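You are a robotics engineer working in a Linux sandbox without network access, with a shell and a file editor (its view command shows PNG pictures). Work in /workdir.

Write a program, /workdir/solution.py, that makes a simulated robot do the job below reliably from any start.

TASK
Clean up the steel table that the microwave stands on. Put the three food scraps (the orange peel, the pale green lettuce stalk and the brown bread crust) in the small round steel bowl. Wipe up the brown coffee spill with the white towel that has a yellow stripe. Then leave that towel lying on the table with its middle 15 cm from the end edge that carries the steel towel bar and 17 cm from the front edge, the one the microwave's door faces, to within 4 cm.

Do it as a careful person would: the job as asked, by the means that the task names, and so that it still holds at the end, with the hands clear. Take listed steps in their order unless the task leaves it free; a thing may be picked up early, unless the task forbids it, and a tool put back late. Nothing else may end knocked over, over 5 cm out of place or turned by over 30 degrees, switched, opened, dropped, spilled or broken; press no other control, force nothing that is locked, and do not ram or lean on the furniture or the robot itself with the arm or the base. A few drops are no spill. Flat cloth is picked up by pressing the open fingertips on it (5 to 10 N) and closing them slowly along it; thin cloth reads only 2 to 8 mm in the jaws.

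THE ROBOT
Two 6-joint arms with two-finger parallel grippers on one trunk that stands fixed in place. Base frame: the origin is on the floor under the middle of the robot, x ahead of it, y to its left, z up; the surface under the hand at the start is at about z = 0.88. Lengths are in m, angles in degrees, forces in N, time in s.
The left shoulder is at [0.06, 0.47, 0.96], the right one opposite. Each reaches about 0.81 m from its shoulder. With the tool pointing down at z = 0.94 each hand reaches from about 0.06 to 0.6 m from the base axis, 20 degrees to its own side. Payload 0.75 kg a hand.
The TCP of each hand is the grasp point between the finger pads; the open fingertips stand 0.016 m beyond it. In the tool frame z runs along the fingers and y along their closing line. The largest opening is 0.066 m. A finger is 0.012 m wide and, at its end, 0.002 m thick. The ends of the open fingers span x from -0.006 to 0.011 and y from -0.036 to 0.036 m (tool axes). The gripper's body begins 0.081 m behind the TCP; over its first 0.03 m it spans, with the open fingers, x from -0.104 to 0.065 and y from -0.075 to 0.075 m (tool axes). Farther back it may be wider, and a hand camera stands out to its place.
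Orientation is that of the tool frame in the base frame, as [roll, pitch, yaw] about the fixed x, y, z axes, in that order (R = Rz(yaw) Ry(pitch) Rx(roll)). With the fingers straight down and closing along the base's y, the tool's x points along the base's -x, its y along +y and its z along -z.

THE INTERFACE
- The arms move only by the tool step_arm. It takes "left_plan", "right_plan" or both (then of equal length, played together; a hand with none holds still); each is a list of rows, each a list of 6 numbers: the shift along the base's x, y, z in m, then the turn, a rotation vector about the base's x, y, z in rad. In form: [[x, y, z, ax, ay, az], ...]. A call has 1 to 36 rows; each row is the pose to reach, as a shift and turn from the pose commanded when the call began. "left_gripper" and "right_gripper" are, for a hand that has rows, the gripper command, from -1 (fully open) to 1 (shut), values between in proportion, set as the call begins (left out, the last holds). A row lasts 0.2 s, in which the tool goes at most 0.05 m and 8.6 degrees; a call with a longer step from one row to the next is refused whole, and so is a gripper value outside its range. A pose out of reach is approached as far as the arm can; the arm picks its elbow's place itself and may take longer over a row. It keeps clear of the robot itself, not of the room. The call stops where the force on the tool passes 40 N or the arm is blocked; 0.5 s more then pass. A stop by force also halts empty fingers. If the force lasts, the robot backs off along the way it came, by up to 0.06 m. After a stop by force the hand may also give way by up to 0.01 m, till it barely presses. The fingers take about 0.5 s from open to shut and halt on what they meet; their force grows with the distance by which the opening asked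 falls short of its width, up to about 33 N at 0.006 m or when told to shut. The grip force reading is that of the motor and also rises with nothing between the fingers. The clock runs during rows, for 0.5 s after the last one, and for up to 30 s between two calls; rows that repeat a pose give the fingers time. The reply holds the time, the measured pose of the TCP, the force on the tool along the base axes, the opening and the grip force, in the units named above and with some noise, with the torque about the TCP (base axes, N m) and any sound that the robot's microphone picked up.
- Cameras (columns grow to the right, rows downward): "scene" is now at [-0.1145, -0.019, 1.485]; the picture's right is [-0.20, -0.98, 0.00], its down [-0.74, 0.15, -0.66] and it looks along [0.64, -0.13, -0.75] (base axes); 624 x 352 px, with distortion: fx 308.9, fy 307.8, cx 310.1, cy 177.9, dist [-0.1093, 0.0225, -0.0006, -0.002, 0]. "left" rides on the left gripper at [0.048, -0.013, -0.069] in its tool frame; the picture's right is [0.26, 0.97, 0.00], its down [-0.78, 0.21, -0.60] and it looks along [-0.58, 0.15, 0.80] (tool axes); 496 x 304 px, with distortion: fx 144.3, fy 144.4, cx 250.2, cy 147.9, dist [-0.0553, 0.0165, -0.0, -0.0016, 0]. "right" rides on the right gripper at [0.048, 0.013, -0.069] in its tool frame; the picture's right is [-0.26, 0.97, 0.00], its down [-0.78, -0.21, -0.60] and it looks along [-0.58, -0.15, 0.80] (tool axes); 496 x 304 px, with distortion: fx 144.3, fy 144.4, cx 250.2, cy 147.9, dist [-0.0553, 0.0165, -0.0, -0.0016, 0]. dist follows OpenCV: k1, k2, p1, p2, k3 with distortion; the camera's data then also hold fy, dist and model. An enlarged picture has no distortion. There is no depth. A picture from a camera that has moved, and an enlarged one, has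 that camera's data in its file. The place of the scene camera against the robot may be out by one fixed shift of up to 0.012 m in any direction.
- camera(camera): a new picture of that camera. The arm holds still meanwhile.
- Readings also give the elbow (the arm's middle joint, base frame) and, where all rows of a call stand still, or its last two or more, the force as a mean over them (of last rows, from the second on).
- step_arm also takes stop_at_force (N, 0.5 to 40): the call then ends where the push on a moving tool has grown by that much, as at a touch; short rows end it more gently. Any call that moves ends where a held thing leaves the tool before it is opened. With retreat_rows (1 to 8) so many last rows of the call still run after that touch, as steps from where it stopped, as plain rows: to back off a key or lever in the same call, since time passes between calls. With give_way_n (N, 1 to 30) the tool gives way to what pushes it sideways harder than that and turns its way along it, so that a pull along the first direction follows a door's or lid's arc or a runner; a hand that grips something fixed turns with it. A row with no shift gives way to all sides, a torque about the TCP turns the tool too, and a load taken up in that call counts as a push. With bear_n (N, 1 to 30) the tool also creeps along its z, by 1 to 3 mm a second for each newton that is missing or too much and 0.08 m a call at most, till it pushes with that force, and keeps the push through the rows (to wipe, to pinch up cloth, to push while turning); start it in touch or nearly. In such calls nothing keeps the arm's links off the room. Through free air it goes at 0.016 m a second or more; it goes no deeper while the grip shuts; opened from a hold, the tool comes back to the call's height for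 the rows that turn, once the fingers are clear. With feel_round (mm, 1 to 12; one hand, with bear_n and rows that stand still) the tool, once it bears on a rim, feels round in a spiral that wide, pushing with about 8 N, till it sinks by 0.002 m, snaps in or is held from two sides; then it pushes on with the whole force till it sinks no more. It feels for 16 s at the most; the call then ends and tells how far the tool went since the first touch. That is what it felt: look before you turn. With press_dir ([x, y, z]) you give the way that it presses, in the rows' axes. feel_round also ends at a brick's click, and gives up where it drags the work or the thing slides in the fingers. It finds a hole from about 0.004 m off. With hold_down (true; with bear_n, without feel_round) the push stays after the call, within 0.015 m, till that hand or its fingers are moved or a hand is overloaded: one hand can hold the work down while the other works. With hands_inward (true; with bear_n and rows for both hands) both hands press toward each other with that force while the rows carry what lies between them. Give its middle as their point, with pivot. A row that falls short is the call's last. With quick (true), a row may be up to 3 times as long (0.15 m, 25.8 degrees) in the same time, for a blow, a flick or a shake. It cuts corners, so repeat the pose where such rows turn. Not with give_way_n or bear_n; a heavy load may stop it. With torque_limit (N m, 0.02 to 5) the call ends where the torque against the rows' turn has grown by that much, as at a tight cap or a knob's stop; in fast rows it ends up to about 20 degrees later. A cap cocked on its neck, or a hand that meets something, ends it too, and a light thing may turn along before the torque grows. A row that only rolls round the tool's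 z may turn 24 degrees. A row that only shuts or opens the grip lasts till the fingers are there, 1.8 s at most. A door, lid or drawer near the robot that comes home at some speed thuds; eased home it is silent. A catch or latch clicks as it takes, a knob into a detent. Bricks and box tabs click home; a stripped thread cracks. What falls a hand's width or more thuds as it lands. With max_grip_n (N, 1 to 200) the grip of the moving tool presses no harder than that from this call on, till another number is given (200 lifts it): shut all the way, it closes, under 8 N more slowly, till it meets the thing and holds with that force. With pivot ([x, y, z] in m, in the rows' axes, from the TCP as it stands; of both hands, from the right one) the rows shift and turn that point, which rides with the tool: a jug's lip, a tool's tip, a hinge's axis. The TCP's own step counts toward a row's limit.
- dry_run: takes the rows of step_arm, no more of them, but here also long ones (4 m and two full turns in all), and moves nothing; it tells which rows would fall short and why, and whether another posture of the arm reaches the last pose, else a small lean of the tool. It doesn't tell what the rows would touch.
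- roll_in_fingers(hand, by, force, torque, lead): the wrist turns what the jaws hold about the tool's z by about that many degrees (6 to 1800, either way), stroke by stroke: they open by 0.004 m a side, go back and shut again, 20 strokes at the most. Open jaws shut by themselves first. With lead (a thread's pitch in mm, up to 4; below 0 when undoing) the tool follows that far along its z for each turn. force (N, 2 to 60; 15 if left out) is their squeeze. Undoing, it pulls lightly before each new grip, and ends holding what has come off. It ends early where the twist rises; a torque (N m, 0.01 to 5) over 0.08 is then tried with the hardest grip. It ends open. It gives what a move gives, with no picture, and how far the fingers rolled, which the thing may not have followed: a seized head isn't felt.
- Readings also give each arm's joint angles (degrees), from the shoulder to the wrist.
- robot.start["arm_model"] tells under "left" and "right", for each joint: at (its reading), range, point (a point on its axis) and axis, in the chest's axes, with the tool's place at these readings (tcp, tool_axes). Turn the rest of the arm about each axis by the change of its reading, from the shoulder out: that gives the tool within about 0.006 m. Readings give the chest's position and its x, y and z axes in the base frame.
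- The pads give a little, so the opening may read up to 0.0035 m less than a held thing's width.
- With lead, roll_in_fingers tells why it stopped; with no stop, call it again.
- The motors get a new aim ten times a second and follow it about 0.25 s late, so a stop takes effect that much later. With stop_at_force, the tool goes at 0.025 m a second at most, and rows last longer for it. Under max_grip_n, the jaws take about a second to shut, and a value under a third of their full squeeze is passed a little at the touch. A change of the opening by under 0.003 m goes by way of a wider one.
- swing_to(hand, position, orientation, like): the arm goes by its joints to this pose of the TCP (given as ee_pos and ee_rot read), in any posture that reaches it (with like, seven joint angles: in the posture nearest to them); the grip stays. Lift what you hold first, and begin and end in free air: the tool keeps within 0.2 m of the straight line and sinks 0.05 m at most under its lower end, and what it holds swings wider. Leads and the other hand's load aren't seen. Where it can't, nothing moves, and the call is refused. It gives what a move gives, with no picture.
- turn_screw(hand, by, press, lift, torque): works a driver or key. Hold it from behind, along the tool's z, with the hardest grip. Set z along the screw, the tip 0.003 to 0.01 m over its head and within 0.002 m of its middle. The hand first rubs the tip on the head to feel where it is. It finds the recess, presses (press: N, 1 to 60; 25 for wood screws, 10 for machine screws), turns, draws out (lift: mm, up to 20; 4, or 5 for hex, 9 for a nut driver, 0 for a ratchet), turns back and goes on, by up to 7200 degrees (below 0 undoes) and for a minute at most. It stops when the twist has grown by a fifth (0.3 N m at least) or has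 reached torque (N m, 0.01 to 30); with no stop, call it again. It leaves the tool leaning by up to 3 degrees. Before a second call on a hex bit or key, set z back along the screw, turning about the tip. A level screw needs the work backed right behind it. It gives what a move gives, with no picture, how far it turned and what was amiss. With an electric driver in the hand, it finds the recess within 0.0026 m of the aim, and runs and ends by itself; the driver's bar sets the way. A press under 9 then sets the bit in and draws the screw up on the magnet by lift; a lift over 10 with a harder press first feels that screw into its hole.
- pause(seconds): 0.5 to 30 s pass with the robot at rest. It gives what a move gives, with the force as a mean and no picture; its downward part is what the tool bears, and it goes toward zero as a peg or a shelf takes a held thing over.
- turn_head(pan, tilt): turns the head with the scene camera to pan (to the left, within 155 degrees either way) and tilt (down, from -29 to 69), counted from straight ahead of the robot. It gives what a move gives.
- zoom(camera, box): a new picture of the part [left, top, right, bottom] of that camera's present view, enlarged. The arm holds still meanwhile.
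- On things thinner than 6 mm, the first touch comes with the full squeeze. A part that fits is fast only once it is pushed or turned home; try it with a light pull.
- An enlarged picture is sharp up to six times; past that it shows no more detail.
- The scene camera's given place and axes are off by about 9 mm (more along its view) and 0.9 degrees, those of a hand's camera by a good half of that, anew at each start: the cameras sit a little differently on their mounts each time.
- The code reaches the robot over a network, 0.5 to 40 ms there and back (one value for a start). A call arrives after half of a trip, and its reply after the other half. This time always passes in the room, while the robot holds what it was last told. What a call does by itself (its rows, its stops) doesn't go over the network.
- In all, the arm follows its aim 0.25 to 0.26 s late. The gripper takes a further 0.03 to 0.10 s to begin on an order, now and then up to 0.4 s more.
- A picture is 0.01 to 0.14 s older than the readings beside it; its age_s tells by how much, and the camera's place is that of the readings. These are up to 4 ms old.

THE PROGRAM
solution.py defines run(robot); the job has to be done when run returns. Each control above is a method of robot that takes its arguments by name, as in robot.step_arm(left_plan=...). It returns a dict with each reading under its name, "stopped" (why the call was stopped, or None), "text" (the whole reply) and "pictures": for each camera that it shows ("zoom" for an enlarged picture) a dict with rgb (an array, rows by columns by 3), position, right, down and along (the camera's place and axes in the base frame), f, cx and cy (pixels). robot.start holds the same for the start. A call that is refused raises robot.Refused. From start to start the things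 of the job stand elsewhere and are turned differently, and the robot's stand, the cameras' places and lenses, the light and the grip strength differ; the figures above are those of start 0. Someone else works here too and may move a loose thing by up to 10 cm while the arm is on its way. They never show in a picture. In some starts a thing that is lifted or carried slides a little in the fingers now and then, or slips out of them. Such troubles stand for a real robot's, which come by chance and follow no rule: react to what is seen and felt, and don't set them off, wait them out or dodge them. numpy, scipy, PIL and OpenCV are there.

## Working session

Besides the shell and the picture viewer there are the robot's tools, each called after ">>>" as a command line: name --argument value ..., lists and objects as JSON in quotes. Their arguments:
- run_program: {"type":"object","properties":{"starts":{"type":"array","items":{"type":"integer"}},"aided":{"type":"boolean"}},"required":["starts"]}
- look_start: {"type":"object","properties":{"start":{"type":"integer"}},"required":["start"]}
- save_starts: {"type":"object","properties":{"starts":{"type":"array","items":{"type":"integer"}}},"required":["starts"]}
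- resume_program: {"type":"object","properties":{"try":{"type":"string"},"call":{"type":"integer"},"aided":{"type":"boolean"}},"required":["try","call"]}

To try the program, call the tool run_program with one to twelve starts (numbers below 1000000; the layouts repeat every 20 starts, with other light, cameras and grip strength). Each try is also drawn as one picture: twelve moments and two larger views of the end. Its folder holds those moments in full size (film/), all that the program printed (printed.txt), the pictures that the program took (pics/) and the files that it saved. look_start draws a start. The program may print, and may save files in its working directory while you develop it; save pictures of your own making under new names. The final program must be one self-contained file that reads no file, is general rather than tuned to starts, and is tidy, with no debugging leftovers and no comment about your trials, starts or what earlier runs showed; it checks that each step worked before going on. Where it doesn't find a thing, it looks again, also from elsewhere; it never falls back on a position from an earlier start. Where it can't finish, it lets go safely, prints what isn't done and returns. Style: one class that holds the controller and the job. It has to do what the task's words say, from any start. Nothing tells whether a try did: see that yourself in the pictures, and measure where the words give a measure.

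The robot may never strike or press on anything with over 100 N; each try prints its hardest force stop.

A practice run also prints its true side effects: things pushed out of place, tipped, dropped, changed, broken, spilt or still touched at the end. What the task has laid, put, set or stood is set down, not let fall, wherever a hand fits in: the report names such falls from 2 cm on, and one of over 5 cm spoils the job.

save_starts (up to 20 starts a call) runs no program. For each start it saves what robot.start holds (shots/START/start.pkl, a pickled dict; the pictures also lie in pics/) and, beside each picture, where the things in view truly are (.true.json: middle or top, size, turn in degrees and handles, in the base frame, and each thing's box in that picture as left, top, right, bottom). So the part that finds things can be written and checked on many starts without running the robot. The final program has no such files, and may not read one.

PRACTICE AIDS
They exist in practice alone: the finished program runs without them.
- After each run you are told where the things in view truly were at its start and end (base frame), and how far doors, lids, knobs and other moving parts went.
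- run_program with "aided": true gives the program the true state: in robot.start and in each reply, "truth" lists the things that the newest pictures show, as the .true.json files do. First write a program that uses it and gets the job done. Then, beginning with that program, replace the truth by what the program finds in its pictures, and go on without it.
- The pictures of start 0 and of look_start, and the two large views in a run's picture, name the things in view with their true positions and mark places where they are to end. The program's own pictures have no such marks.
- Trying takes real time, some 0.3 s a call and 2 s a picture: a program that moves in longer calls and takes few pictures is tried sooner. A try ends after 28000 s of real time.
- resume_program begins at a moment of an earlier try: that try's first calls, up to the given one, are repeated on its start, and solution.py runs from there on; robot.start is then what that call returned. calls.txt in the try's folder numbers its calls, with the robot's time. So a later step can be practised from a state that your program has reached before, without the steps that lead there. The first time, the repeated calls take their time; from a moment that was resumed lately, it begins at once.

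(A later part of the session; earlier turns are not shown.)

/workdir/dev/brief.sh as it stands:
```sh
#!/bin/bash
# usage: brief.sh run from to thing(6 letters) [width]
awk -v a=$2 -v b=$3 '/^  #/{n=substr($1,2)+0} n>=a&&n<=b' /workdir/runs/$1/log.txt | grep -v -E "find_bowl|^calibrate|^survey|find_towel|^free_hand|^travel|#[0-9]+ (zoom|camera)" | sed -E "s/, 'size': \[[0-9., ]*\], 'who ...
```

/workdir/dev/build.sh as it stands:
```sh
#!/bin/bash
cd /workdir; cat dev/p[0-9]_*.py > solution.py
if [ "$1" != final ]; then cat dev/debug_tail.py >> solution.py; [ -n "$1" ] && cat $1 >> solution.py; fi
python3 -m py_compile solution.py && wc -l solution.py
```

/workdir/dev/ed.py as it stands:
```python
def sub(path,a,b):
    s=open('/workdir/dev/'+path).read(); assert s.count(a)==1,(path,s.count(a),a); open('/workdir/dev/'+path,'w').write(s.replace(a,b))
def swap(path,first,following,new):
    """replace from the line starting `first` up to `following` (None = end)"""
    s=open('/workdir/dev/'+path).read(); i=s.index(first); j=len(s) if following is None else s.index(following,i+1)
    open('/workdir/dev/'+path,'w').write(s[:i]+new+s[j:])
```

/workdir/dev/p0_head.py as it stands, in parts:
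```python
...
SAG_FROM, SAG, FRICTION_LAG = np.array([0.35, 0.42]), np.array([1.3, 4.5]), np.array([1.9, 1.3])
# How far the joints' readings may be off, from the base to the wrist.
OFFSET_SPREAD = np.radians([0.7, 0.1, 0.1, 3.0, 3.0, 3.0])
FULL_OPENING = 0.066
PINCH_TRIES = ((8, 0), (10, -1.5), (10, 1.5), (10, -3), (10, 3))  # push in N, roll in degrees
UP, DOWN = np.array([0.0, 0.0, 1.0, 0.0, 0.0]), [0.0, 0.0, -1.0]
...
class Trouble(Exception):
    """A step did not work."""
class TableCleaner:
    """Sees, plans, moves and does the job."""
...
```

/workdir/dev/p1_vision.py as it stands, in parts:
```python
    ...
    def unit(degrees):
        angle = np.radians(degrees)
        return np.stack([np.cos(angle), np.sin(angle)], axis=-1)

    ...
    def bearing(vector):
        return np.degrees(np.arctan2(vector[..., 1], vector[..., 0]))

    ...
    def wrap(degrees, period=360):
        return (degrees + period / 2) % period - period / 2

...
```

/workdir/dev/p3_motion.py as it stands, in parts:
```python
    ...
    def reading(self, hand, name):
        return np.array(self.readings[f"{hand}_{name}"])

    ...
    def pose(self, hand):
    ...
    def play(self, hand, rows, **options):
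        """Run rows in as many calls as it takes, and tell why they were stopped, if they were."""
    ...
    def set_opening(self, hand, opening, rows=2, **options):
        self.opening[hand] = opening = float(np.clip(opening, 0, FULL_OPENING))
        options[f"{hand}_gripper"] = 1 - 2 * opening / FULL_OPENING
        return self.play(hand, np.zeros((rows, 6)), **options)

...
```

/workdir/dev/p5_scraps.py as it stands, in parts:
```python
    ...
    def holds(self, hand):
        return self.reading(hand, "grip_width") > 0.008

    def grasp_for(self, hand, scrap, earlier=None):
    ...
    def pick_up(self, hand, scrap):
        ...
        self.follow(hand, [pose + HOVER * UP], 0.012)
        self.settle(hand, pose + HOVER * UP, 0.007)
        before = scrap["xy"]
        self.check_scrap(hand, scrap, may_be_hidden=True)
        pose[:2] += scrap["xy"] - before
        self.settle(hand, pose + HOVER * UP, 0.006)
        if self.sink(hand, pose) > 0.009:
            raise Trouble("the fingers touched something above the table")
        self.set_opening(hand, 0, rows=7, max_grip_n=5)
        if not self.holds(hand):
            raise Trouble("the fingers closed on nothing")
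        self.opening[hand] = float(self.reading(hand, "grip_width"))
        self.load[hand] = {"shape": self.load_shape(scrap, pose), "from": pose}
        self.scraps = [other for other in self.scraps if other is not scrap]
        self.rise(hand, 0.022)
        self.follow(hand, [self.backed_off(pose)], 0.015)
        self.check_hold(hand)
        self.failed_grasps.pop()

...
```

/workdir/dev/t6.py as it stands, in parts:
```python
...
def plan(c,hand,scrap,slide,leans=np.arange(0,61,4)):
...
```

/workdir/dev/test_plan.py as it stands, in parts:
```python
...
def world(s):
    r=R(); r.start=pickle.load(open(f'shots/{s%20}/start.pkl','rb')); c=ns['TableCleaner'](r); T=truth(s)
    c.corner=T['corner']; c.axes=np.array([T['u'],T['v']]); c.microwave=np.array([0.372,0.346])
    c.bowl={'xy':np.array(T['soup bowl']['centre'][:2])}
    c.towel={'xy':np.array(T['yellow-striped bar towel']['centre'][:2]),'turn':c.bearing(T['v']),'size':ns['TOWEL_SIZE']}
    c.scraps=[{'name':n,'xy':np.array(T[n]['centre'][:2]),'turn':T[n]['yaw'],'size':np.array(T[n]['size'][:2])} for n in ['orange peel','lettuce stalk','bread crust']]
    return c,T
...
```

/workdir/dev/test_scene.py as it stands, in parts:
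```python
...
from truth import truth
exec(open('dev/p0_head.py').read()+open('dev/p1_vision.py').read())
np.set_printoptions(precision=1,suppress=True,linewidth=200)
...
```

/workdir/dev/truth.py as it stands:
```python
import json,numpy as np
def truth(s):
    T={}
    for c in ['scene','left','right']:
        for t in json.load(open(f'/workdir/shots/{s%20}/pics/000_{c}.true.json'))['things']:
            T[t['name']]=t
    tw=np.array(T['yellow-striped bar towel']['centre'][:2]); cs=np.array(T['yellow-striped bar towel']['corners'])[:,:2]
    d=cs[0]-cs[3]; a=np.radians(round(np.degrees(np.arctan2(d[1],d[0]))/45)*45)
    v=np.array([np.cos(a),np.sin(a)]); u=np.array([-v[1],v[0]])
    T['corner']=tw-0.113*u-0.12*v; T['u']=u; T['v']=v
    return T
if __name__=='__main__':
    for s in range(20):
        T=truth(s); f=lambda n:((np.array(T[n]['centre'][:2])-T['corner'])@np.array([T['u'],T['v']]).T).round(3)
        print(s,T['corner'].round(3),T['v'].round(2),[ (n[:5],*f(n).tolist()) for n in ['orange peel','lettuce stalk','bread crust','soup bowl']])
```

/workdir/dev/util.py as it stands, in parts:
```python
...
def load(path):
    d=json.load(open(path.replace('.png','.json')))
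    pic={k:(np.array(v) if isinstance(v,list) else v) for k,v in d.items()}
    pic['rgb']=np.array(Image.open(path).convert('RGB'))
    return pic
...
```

```bash
cd /workdir; cat > dev/t7.py <<'E'
exec(open('dev/t6.py').read().split('for s,ov')[0])
for s,ov in [(18,None),(18,((0.5,0.065),77))]:
  for dist in (0.035,0.1):
   for ang in (0,45,90,180,270,315):
    c,T=world(s); sc=c.scraps[2]
    if ov: sc['xy']=np.array(ov[0]); sc['turn']=ov[1]; c.bowl['xy']=np.array([0.405,0.086])
    away=c.bearing(c.bowl['xy']-sc['xy'])
    c.bowl['xy']=c.bowl['xy']+dist*c.unit(away+ang)
    print(s,dist,ang,' || '.join(h[0]+' '+' | '.join(f"{b[0]:.1f} {b[1]}" for sl in (0,0.03) for b in [plan(c,h,sc,sl)]) for h in ('left','right')))
E
python3 dev/t7.py; python3 - <<'E'
import sys; sys.path.insert(0,'/workdir/dev')
import os; os.chdir('/workdir')
from truth import truth
import json,glob
T=truth(18); print({k:v for k,v in T.items()})
E
```

```text
18 0.035 0 l 24.9 h-45 sk-10 L44 w66 f4 b8 t24 sp122 sl12 | 28.7 h-50 sk-15 L44 w66 f0 b0 t24 sp115 sl10 || r 32.1 h45 sk-10 L52 w66 f0 b7 t10 sp58 sl12 | 21.5 h60 sk5 L56 w66 f6 b33 t3 sp63 sl12
18 0.035 45 l 24.5 h-45 sk-10 L44 w66 f4 b8 t24 sp122 sl12 | 26.9 h-55 sk-20 L44 w66 f5 b2 t24 sp117 sl9 || r 40.0 h35 sk-20 L52 w66 f3 b1 t10 sp53 sl9 | 25.1 h65 sk10 L56 w66 f3 b19 t3 sp58 sl12
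18 0.035 90 l 39.2 h-10 sk25 L48 w66 f2 b2 t17 sp102 sl8 | 43.7 h-60 sk-25 L48 w58 f5 b1 t17 sp118 sl4 || r inf None | inf None
18 0.035 180 l inf None | inf None || r inf None | inf None
18 0.035 270 l 23.2 h-30 sk5 L48 w66 f11 b3 t17 sp131 sl12 | inf None || r 30.6 h45 sk-10 L52 w66 f0 b8 t10 sp58 sl12 | 21.5 h60 sk5 L56 w66 f6 b28 t3 sp63 sl12
18 0.035 315 l 27.1 h-55 sk-20 L48 w66 f6 b6 t17 sp123 sl9 | inf None || r 25.7 h45 sk-10 L52 w66 f0 b16 t10 sp58 sl12 | 21.5 h60 sk5 L56 w66 f6 b39 t3 sp63 sl12
18 0.1 0 l 11.8 h-25 sk10 L52 w66 f11 b36 t10 sp133 sl11 | 9.1 h-25 sk10 L52 w66 f20 b14 t10 sp137 sl12 || r 20.1 h35 sk-20 L56 w66 f11 b45 t3 sp62 sl9 | 20.1 h35 sk-20 L56 w66 f13 b35 t3 sp62 sl9
18 0.1 45 l 11.8 h-25 sk10 L52 w66 f11 b22 t10 sp133 sl11 | 13.4 h-25 sk10 L48 w66 f10 b7 t17 sp127 sl12 || r 21.3 h35 sk-20 L56 w66 f11 b15 t3 sp62 sl9 | 21.5 h60 sk5 L56 w66 f6 b31 t3 sp63 sl12
18 0.1 90 l 14.0 h-50 sk-15 L48 w66 f11 b34 t17 sp132 sl11 | 17.3 h-55 sk-20 L48 w66 f10 b39 t17 sp128 sl9 || r inf None | inf None
18 0.1 180 l inf None | inf None || r inf None | inf None
18 0.1 270 l 25.0 h-30 sk5 L48 w66 f11 b2 t17 sp131 sl12 | 30.3 h20 sk-35 L56 w66 f11 b18 t3 sp37 sl5 || r 20.1 h35 sk-20 L56 w66 f11 b50 t3 sp62 sl9 | 20.1 h35 sk-20 L56 w66 f13 b50 t3 sp62 sl9
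18 0.1 315 l 11.8 h-25 sk10 L52 w66 f11 b23 t10 sp133 sl11 | 11.7 h-25 sk10 L52 w66 f15 b8 t10 sp133 sl11 || r 20.1 h35 sk-20 L56 w66 f11 b60 t3 sp62 sl9 | 20.1 h35 sk-20 L56 w66 f13 b60 t3 sp62 sl9
18 0.035 0 l 7.2 h-13 sk0 L40 w66 f19 b12 t30 sp112 sl13 | 16.7 h-13 sk0 L36 w66 f3 b2 t37 sp98 sl13 || r 21.1 h77 sk0 L56 w66 f0 b20 t3 sp62 sl13 | 9.1 h72 sk-5 L52 w66 f16 b17 t10 sp66 sl12
18 0.035 45 l 14.3 h-3 sk10 L40 w66 f13 b9 t30 sp92 sl10 | 28.8 h-83 sk20 L48 w66 f4 b8 t17 sp110 sl9 || r 27.0 h77 sk0 L56 w58 f0 b3 t3 sp62 sl9 | 21.8 h77 sk0 L52 w58 f6 b4 t10 sp58 sl9
18 0.035 90 l 32.6 h7 sk20 L36 w66 f8 b0 t37 sp70 sl9 | 38.4 h-83 sk20 L52 w66 f4 b1 t10 sp117 sl9 || r 37.1 h57 sk-20 L48 w66 f4 b1 t17 sp69 sl9 | inf None
18 0.035 180 l 35.6 h-48 sk-35 L40 w66 f12 b2 t30 sp130 sl5 | inf None || r 43.4 h22 sk35 L40 w66 f11 b1 t30 sp18 sl5 | inf None
18 0.035 270 l 23.1 h7 sk20 L44 w66 f30 b1 t24 sp87 sl9 | inf None || r 32.9 h77 sk0 L56 w58 f0 b6 t3 sp66 sl9 | 11.3 h72 sk-5 L52 w66 f16 b11 t10 sp66 sl12
18 0.035 315 l 12.8 h-23 sk-10 L44 w66 f24 b5 t24 sp132 sl10 | inf None || r 21.2 h77 sk0 L56 w66 f0 b20 t3 sp62 sl13 | 8.3 h67 sk-10 L52 w66 f21 b18 t10 sp72 sl12
18 0.1 0 l 2.9 h-8 sk5 L48 w66 f29 b19 t17 sp119 sl12 | 9.8 h7 sk20 L40 w66 f18 b12 t30 sp77 sl9 || r 21.1 h77 sk0 L56 w66 f0 b78 t3 sp62 sl13 | 8.0 h62 sk-15 L52 w66 f19 b55 t10 sp72 sl10
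18 0.1 45 l 7.5 h-23 sk-10 L40 w66 f19 b14 t30 sp125 sl11 | 10.2 h-28 sk-15 L40 w66 f19 b8 t30 sp129 sl10 || r 21.1 h77 sk0 L56 w66 f0 b27 t3 sp62 sl13 | 8.5 h72 sk-5 L52 w66 f14 b19 t10 sp61 sl12
18 0.1 90 l 16.5 h-73 sk30 L44 w66 f18 b34 t24 sp117 sl6 | 15.8 h-73 sk30 L48 w66 f20 b37 t17 sp127 sl6 || r 29.2 h47 sk-30 L44 w66 f2 b5 t24 sp49 sl6 | 38.9 h42 sk-35 L36 w66 f1 b1 t37 sp23 sl5
18 0.1 180 l 31.3 h-13 sk0 L36 w66 f3 b0 t37 sp98 sl13 | inf None || r 43.2 h52 sk-25 L36 w66 f1 b1 t37 sp29 sl8 | inf None
18 0.1 270 l 22.0 h17 sk30 L48 w66 f16 b6 t17 sp61 sl6 | 20.5 h22 sk35 L48 w66 f31 b11 t17 sp48 sl5 || r 21.1 h77 sk0 L56 w66 f0 b47 t3 sp62 sl13 | 8.0 h62 sk-15 L52 w66 f19 b48 t10 sp72 sl10
18 0.1 315 l 5.0 h-18 sk-5 L44 w66 f24 b13 t24 sp126 sl12 | 7.1 h-13 sk0 L40 w66 f14 b11 t30 sp108 sl13 || r 21.1 h77 sk0 L56 w66 f0 b80 t3 sp62 sl13 | 8.0 h62 sk-15 L52 w66 f19 b74 t10 sp72 sl10
{'orange peel': {'name': 'orange peel', 'centre': [0.322, -0.192, 0.887], 'size': [0.05, 0.034, 0.014], 'yaw': 24.0, 'tilt': 0, 'foot_top_z': [0.88, 0.894], 'box': [251, 86, 274, 110]}, 'soup bowl': {'name': 'soup bowl', 'centre': [0.4, 0.09, 0.906], 'size': [0.14, 0.136, 0.051], 'yaw': 85.0, 'tilt': 0, 'foot_top_z': [0.88, 0.931], 'box': [361, 60, 439, 127]}, 'lettuce stalk': {'name': 'lettuce stalk', 'centre': [0.406, -0.179, 0.888], 'size': [0.06, 0.024, 0.016], 'yaw': -43.0, 'tilt': 0, 'foot_top_z': [0.88, 0.896], 'box': [267, 116, 285, 138]}, 'bread crust': {'name': 'bread crust', 'centre': [0.539, 0.063, 0.889], 'size': [0.04, 0.04, 0.018], 'yaw': 55.0, 'tilt': 0, 'foot_top_z': [0.88, 0.898]}, 'yellow-striped bar towel': {'name': 'yellow-striped bar towel', 'centre': [0.348, -0.297, 0.884], 'corners': [[0.44, -0.375, 0.881], [0.439, -0.228, 0.887], [0.26, -0.223, 0.881], [0.265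, -0.377, 0.883]], 'top_z': 0.903, 'own_corners': [[0.26, -0.223, 0.881], [0.259, -0.23, 0.883], [0.265, -0.23, 0.884], [0.271, -0.226, 0.885]], 'lies_open': 0.26, 'box': [179, 74, 261, 157]}, 'oil bottle lid': {'name': 'oil bottle lid', 'centre': [0.43, 0.63, 1.083], 'size': [0.046, 0.046, 0.016], 'yaw': -90.0, 'tilt': 0, 'foot_top_z': [1.075, 1.091]}, 'hot sauce bottle lid': {'name': 'hot sauce bottle lid', 'centre': [0.5, 0.53, 1.083], 'size': [0.046, 0.046, 0.016], 'yaw': -90.0, 'tilt': 0, 'foot_top_z': [1.075, 1.091]}, 'oil bottle': {'name': 'oil bottle', 'centre': [0.43, 0.63, 0.984], 'size': [0.066, 0.066, 0.208], 'yaw': -90.0, 'tilt': 0, 'foot_top_z': [0.88, 1.088]}, 'hot sauce bottle': {'name': 'hot sauce bottle', 'centre': [0.5, 0.53, 0.984], 'size': [0.066, 0.066, 0.208], 'yaw': -90.0, 'tilt': 0, 'foot_top_z': [0.88, 1.088]}, 'microwave time dial': {'name': 'microwave time dial', 'centre': [0.563, -0.038, 1.037], 'handles': [[0.56, -0.038, 1.037]], 'moves': 'turns', 'axis': [1.0, 0.0, 0.0], 'pivot': [0.574, -0.038, 1.037], 'now': 0.0, 'shut_open': [0.0, 330.0]}, 'microwave start button': {'name': 'microwave start button', 'centre': [0.572, -0.06, 0.929], 'handles': [[0.57, -0.06, 0.929]], 'moves': 'slides', 'axis': [1.0, 0.0, 0.0], 'now': -0.0, 'shut_open': [0.0, 0.002]}, 'microwave door': {'name': 'microwave door', 'centre': [0.588, 0.206, 1.031], 'handles': [[0.536, 0.046, 1.031]], 'moves': 'turns', 'axis': [0.0, 0.0, -1.0], 'pivot': [0.574, 0.393, 1.025], 'now': 0.0, 'shut_open': [0.0, 100.0], 'box': [373, 184, 412, 216]}, 'microwave stop button': {'name': 'microwave stop button', 'centre': [0.572, -0.016, 0.929], 'handles': [[0.57, -0.016, 0.929]], 'moves': 'slides', 'axis': [1.0, 0.0, 0.0], 'now': -0.0, 'shut_open': [0.0, 0.002]}, 'dip cup': {'name': 'dip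 cup', 'centre': [0.37, 0.8, 0.898], 'size': [0.07, 0.07, 0.037], 'yaw': -90.0, 'tilt': 0, 'foot_top_z': [0.88, 0.917]}, 'corner': array([ 0.228, -0.41 ]), 'u': array([-0.,  1.]), 'v': array([1., 0.])}
```

```bash
cd /workdir; python3 - <<'E'
import sys; sys.path.insert(0,'dev')
from ed import *
sub('p0_head.py','FULL_OPENING = 0.066\n','FULL_OPENING, LIGHT_GRIP = 0.066, 30\n')
sub('p0_head.py','# How far the joints\' readings','# How far the hand yields to a newton from below, per square metre of reach.\nYIELD = 0.0067\n# How far the joints\' readings')
sub('p5_scraps.py','''        return self.reading(hand, "grip_width") > 0.008
''','''        return self.reading(hand, "grip_width") > 0.008 and self.reading(hand, "grip_force") > 1

    def grip(self, hand, width):
        """Close lightly on a scrap of this width, easing off the table where that holds the fingers back."""
        reach = np.linalg.norm(self.pose(hand)[:2] - self.shoulder[hand][:2])
        for allowed in (4, 0, -3):
            push = np.clip(self.reading(hand, "contact_force")[2] - allowed, 0, 15)
            self.play(hand, np.array([[0, 0, push * YIELD * reach ** 2, 0, 0, 0]]))
            self.set_opening(hand, 0, rows=7, max_grip_n=LIGHT_GRIP)
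            if self.reading(hand, "grip_width") < width + 0.003:
                break
        if not self.holds(hand):
            raise Trouble("the fingers closed on nothing")
        self.opening[hand] = float(self.reading(hand, "grip_width"))
''')
sub('p5_scraps.py','''        self.set_opening(hand, 0, rows=7, max_grip_n=5)
        if not self.holds(hand):
            raise Trouble("the fingers closed on nothing")
        self.opening[hand] = float(self.reading(hand, "grip_width"))
        self.load[hand] = {''','''        self.grip(hand, scrap["size"][int(abs(self.wrap(pose[3] - scrap["turn"], 180)) < 45)])
        self.load[hand] = {''')
E
cat > dev/x_scraps.py <<'E'

TableCleaner.wipe_spill=lambda s:None
TableCleaner.lay_towel=lambda s:None
E
dev/build.sh dev/x_scraps.py
```

```text
1388 solution.py
```

>>> run_program --starts '[2,9]' --aided true

```text
start 2: the program ran to its end; ended at 228 s after 149 calls; force stops 0; side effects: none; picture: runs/022_start2/film.png
truly, at the start (base frame, m): orange peel middle [0.319, -0.229, 0.887], turned 33.0 degrees; soup bowl middle [0.287, 0.044, 0.906], turned 95.0 degrees; lettuce stalk middle [0.451, -0.113, 0.888], turned 46.0 degrees; bread crust middle [0.454, -0.224, 0.889], turned -178.0 degrees; yellow-striped bar towel middle [0.348, -0.397, 0.884], its own corners [[0.26, -0.323, 0.881], [0.259, -0.33, 0.883], [0.265, -0.33, 0.884], [0.27, -0.326, 0.885]], 26% lying open; oil bottle lid middle [0.43, 0.53, 1.083], turned -90.0 degrees; hot sauce bottle lid middle [0.5, 0.43, 1.083], turned -90.0 degrees; oil bottle middle [0.43, 0.53, 0.984], turned -90.0 degrees; hot sauce bottle middle [0.5, 0.43, 0.984], turned -90.0 degrees; dip cup middle [0.37, 0.7, 0.898], turned -90.0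 degrees; microwave time dial middle [0.563, -0.139, 1.037], turned to 0.0 degrees (shut 0.0, open 330.0); microwave start button middle [0.572, -0.161, 0.929], slid to -0.0 (shut 0.0, open 0.002); dip cup middle [0.37, 0.8, 0.898], turned -90.0 degrees; microwave stop button middle [0.572, -0.117, 0.929], slid to -0.0 (shut 0.0, open 0.002)
truly, at the end (base frame, m): orange peel middle [0.264, 0.055, 0.908], turned 72.0 degrees; soup bowl middle [0.288, 0.046, 0.906], turned 95.0 degrees; lettuce stalk middle [0.285, 0.032, 0.91], turned 68.0 degrees; bread crust middle [0.298, 0.063, 0.9], turned -118.0 degrees; yellow-striped bar towel middle [0.348, -0.397, 0.884], its own corners [[0.26, -0.323, 0.881], [0.259, -0.33, 0.883], [0.265, -0.33, 0.884], [0.27, -0.326, 0.885]], 26% lying open; oil bottle lid middle [0.43, 0.53, 1.083], turned -90.0 degrees; dip cup middle [0.37, 0.7, 0.898], turned -90.0 degrees; oil bottle middle [0.43, 0.53, 0.984], turned -90.0 degrees; dip cup middle [0.37, 0.9, 0.898], turned -90.0 degrees
truly, parts that move: microwave time dial turns from 0 (shut) to 330 (open) degrees: 0 at the start, 0 to 0 on the way, 0 at the end; microwave start button slides from 0 (shut) to 2 (open) mm: -0 at the start, -0 to -0 on the way, -0 at the end; microwave stop button slides from 0 (shut) to 2 (open) mm: -0 at the start, -0 to -0 on the way, -0 at the end; microwave door turns from 0 (shut) to 100 (open) degrees: 0 at the start, 0 to 0 on the way, 0 at the end; microwave turntable turns from 0 (shut) to 90 (open) degrees: 0 at the start, 0 to 0 on the way, 0 at the end
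Looking again, because a scrap is no longer where it was.
Done: putting the scraps in the bowl.
Done: wiping up the spill.
Done: laying the towel in its place.
real 320 sim 228.3 calls 149

start 9: the program ran to its end; ended at 184 s after 122 calls; force stops 0; side effects: none; picture: runs/022_start9/film.png
truly, at the start (base frame, m): orange peel middle [0.301, -0.254, 0.887], turned -169.0 degrees; soup bowl middle [0.406, 0.006, 0.906], turned -128.0 degrees; lettuce stalk middle [0.405, -0.268, 0.888], turned -18.0 degrees; bread crust middle [0.487, -0.193, 0.889], turned -104.0 degrees; yellow-striped bar towel middle [0.348, -0.397, 0.884], its own corners [[0.26, -0.323, 0.881], [0.259, -0.33, 0.883], [0.265, -0.33, 0.884], [0.27, -0.326, 0.885]], 26% lying open; oil bottle lid middle [0.43, 0.53, 1.083], turned -90.0 degrees; hot sauce bottle lid middle [0.5, 0.43, 1.083], turned -90.0 degrees; oil bottle middle [0.43, 0.53, 0.984], turned -90.0 degrees; hot sauce bottle middle [0.5, 0.43, 0.984], turned -90.0 degrees; dip cup middle [0.37, 0.7, 0.898], turned -90.0 degrees; microwave time dial middle [0.563, -0.139, 1.037], turned to 0.0 degrees (shut 0.0, open 330.0); microwave start button middle [0.572, -0.161, 0.929], slid to -0.0 (shut 0.0, open 0.002); microwave stop button middle [0.572, -0.117, 0.929], slid to -0.0 (shut 0.0, open 0.002); dip cup middle [0.37, 0.8, 0.898], turned -90.0 degrees; microwave door middle [0.588, 0.106, 1.031], turned to 0.0 degrees (shut 0.0, open 100.0)
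truly, at the end (base frame, m): orange peel middle [0.398, -0.012, 0.91], turned -125.0 degrees; soup bowl middle [0.406, 0.006, 0.906], turned -128.0 degrees; lettuce stalk middle [0.406, 0.01, 0.895], turned 69.0 degrees; bread crust middle [0.433, 0.021, 0.916], turned -42.0 degrees; yellow-striped bar towel middle [0.348, -0.397, 0.884], its own corners [[0.26, -0.323, 0.881], [0.259, -0.33, 0.883], [0.265, -0.33, 0.884], [0.27, -0.326, 0.885]], 26% lying open; oil bottle lid middle [0.43, 0.53, 1.083], turned -90.0 degrees; dip cup middle [0.37, 0.7, 0.898], turned -90.0 degrees; oil bottle middle [0.43, 0.53, 0.984], turned -90.0 degrees; dip cup middle [0.37, 0.9, 0.898], turned -90.0 degrees
truly, parts that move: microwave time dial turns from 0 (shut) to 330 (open) degrees: 0 at the start, 0 to 0 on the way, 0 at the end; microwave start button slides from 0 (shut) to 2 (open) mm: -0 at the start, -0 to -0 on the way, -0 at the end; microwave stop button slides from 0 (shut) to 2 (open) mm: -0 at the start, -0 to -0 on the way, -0 at the end; microwave door turns from 0 (shut) to 100 (open) degrees: 0 at the start, 0 to 0 on the way, 0 at the end; microwave turntable turns from 0 (shut) to 90 (open) degrees: 0 at the start, 0 to 0 on the way, 0 at the end
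Done: putting the scraps in the bowl.
Done: wiping up the spill.
Done: laying the towel in its place.
real 250 sim 183.8 calls 122
```

```bash
cd /workdir; for s in 2 9; do grep -E "max_grip_n': 30" -B3 -A3 runs/022_start$s/log.txt | grep -E "#|TROUBLE|--" | cut -c1-190; done; dev/brief.sh 022_start2 1 149 'bread ' | grep -B8 -A12 "no longer" | cut -c1-220
```

```text
  #36 t58.1 r n3 d[0. 0. 0.] {'bear_n': 3} [0.4516, -0.2249, 0.8974] [179.8, 10.0, -176.3] F [1.1, 1.5, 5.5] w 0.066 0.0  
  #37 t58.9 r n1 d[0. 0. 2.]  [0.4516, -0.225, 0.8972] [179.8, 10.0, -176.3] F [-2.2, -2.0, 3.1] w 0.066 0.1  
  #38 t61.0 r n7 d[0. 0. 0.] {'max_grip_n': 30, 'right_gripper': 1.0} [0.4517, -0.226, 0.897] [-179.9, 10.0, -176.2] F [2.3, 1.7, 5.9] w 0.0379 23.9  
  #39 t62.1 r n3 d[ 4.  3. 38.]  [0.4533, -0.2241, 0.9165] [-180.0, 9.6, -176.3] F [-0.1, -0.5, -9.0] w 0.0379 24.0  
  #40 t63.6 r n5 d[-13.  -3.  45.]  [0.4428, -0.2264, 0.9619] [179.8, 10.2, -175.8] F [1.0, -0.3, -8.6] w 0.0379 23.8  
--
  #72 t116.0 r n3 d[0. 0. 0.] {'bear_n': 3} [0.4559, -0.112, 0.8974] [178.5, 24.2, -135.8] F [1.0, -0.5, 12.5] w 0.0658 0.1  
  #73 t116.7 r n1 d[ 0.  0. 16.]  [0.4535, -0.1137, 0.8975] [178.5, 23.0, -135.5] F [-3.8, -4.2, -3.5] w 0.066 0.4  
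  #74 t119.0 r n7 d[0. 0. 0.] {'max_grip_n': 30, 'right_gripper': 1.0} [0.4536, -0.1134, 0.8991] [178.4, 22.9, -135.5] F [0.5, 0.6, 0.6] w 0.0219 24.0  
  #75 t120.1 r n3 d[ 5.  5. 44.]  [0.4581, -0.1095, 0.9274] [178.8, 23.7, -135.3] F [0.9, -0.1, -8.7] w 0.0219 24.2  
  #76 t121.4 r n4 d[-21. -21.  25.]  [0.4404, -0.1257, 0.9591] [178.5, 22.0, -135.3] F [12.4, 11.8, -0.7] w 0.0219 24.3  
--
  #107 t170.3 r n3 d[0. 0. 0.] {'bear_n': 3} [0.323, -0.2284, 0.8964] [179.9, -1.6, -148.1] F [2.2, 1.7, 12.8] w 0.066 0.0  
  #108 t171.0 r n1 d[0. 0. 8.]  [0.322, -0.2292, 0.8969] [179.9, -2.0, -148.2] F [0.1, -1.7, 0.8] w 0.066 0.1  
  #109 t173.1 r n7 d[0. 0. 0.] {'max_grip_n': 30, 'right_gripper': 1.0} [0.3216, -0.2292, 0.8969] [179.9, -2.1, -148.3] F [-0.9, 0.6, 0.6] w 0.0316 23.2  
  #110 t174.2 r n3 d[ 1.  1. 30.]  [0.3213, -0.2292, 0.9177] [179.9, -2.7, -148.3] F [1.2, 0.3, -8.0] w 0.0316 24.0  
  #111 t175.6 r n4 d[ 1.  1. 43.]  [0.3233, -0.2278, 0.9607] [179.8, -1.5, -148.2] F [1.6, 0.6, -9.1] w 0.0316 23.6  
  #29 t38.9 r n3 d[0. 0. 0.] {'bear_n': 3} [0.4065, -0.2676, 0.8962] [-178.4, 0.7, 163.4] F [2.8, 1.2, 11.2] w 0.0658 0.1  
  #30 t39.7 r n1 d[0. 0. 8.]  [0.4054, -0.2682, 0.8968] [-178.1, 0.4, 163.3] F [-4.0, -1.7, -1.2] w 0.066 0.1  
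  #31 t41.8 r n7 d[0. 0. 0.] {'max_grip_n': 30, 'right_gripper': 1.0} [0.4047, -0.2689, 0.8967] [-177.9, 0.3, 163.4] F [-0.9, -0.3, 1.0] w 0.0218 32.3  
  #32 t42.9 r n3 d[ 3.  1. 33.]  [0.4056, -0.2689, 0.9169] [-178.5, -0.1, 163.5] F [-0.5, 0.5, -9.2] w 0.0218 33.0  
  #33 t44.3 r n4 d[ 0.  1. 44.]  [0.4082, -0.2681, 0.9617] [-179.1, 0.8, 163.5] F [0.5, -1.0, -8.5] w 0.0218 32.8  
--
  #67 t99.5 r n3 d[0. 0. 0.] {'bear_n': 3} [0.3022, -0.2533, 0.8967] [-178.7, 0.3, -168.5] F [2.2, 1.0, 6.7] w 0.0658 0.0  
  #68 t100.2 r n1 d[0. 0. 2.]  [0.3021, -0.2534, 0.8964] [-178.7, 0.3, -168.5] F [-1.9, -1.4, 2.6] w 0.0658 0.0  
  #69 t102.3 r n7 d[0. 0. 0.] {'max_grip_n': 30, 'right_gripper': 1.0} [0.3013, -0.2537, 0.8961] [-178.7, 0.0, -168.4] F [-2.8, -2.5, 3.2] w 0.0312 32.2  
  #70 t103.5 r n3 d[ 0.  0. 28.]  [0.3001, -0.255, 0.9133] [-178.2, -0.9, -168.4] F [0.6, -0.4, -8.7] w 0.0312 32.6  
  #71 t105.0 r n5 d[ 2.  1. 48.]  [0.3023, -0.2538, 0.9608] [-178.8, -0.2, -168.6] F [0.2, 0.7, -8.1] w 0.0312 32.5  
--
  #102 t153.0 r n3 d[0. 0. 0.] {'bear_n': 3} [0.4854, -0.1906, 0.9003] [-179.4, 29.5, 167.5] F [0.0, 3.6, 8.1] w 0.066 0.1  
  #103 t153.7 r n1 d[0. 0. 7.]  [0.4849, -0.191, 0.9001] [-179.0, 29.4, 168.0] F [-3.2, -2.9, -2.0] w 0.0658 0.0  
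  #104 t155.8 r n7 d[0. 0. 0.] {'max_grip_n': 30, 'right_gripper': 1.0} [0.4848, -0.1911, 0.9001] [-178.9, 29.3, 168.1] F [1.5, 3.4, 3.2] w 0.0369 32.7  
  #105 t156.9 r n3 d[ 4.  4. 41.]  [0.4876, -0.1893, 0.9234] [-178.7, 29.4, 168.3] F [0.9, 0.0, -8.9] w 0.0369 33.0  
  #106 t158.6 r n5 d[-25.   2.  41.]  [0.466, -0.1874, 0.9672] [-178.4, 28.6, 167.6] F [4.6, 4.0, -5.9] w 0.0369 32.6  
level_head [] [-0.7, 0.28, 0.0]
         bread  [0.454, -0.224, 0.889], -178.0
locate_table [] [[0.2323, -0.495], [0.9999, 0.0131], [0.3566, 0.3327]]
         bread  [0.454, -0.224, 0.889], -178.0
choose_scrap [] -> [{[0.4471, -0.2202], 1.3419}, 'right', True] 
  #13 t19.7 r n2 d[0. 0. 0.] {'right_gripper': -1.0} [0.1457, -0.7069, 1.1644] [179.7, -1.2, 110.1] F [0.3, 0.7, -1.2] w 0.066 0.0  
  #14 t26.5 r n31 d[ 262.  462. -149.]  [0.4039, -0.2442, 1.0184] [180.0, 12.2, -149.2] F [0.4, 1.8, 5.9] w 0.066 0.1  
         bread  [0.454, -0.224, 0.889], -178.0
check_scrap TROUBLE a scrap is no longer where it was
pick_up TROUBLE a scrap is no longer where it was
  #17 t33.4 r n30 d[-258. -455.  155.]  [0.1503, -0.7004, 1.1681] [178.5, -3.1, 108.3] F [-1.3, 4.2, -9.9] w 0.066 0.0  
         bread  [0.454, -0.224, 0.889], -178.0
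choose_scrap [] -> [{[0.4471, -0.2202], 1.3419}, 'right', True] 
  #21 t39.0 r n2 d[0. 0. 0.] {'right_gripper': -1.0} [0.1495, -0.7007, 1.1692] [178.5, -2.9, 108.1] F [-0.2, 1.6, -4.9] w 0.066 0.1  
  #22 t45.2 r n28 d[ 258.  456. -154.]  [0.4036, -0.2434, 1.0171] [180.0, 11.9, -149.4] F [-3.6, -1.0, 1.1] w 0.066 0.1  
         bread  [0.454, -0.224, 0.889], -178.0
check_scrap ['right', {[0.4661, -0.2186], 2.2491}] [0.019, 0.0016]
  #25 t47.9 r n7 d[ 51.  24. -48.]  [0.4541, -0.2221, 0.9666] [180.0, 11.8, 179.8] F [-10.5, -8.5, -3.0] w 0.066 0.0  
         bread  [0.454, -0.224, 0.889], -178.0
check_scrap ['right', {[0.4641, -0.2221], 11.5815}] [0.017, -0.0019]
  #28 t50.1 r n4 d[ -1.  -7. -42.]  [0.4554, -0.2251, 0.929] [180.0, 10.1, -176.3] F [0.9, 0.8, 6.0] w 0.066 0.0  
         bread  [0.454, -0.224, 0.889], -178.0
```

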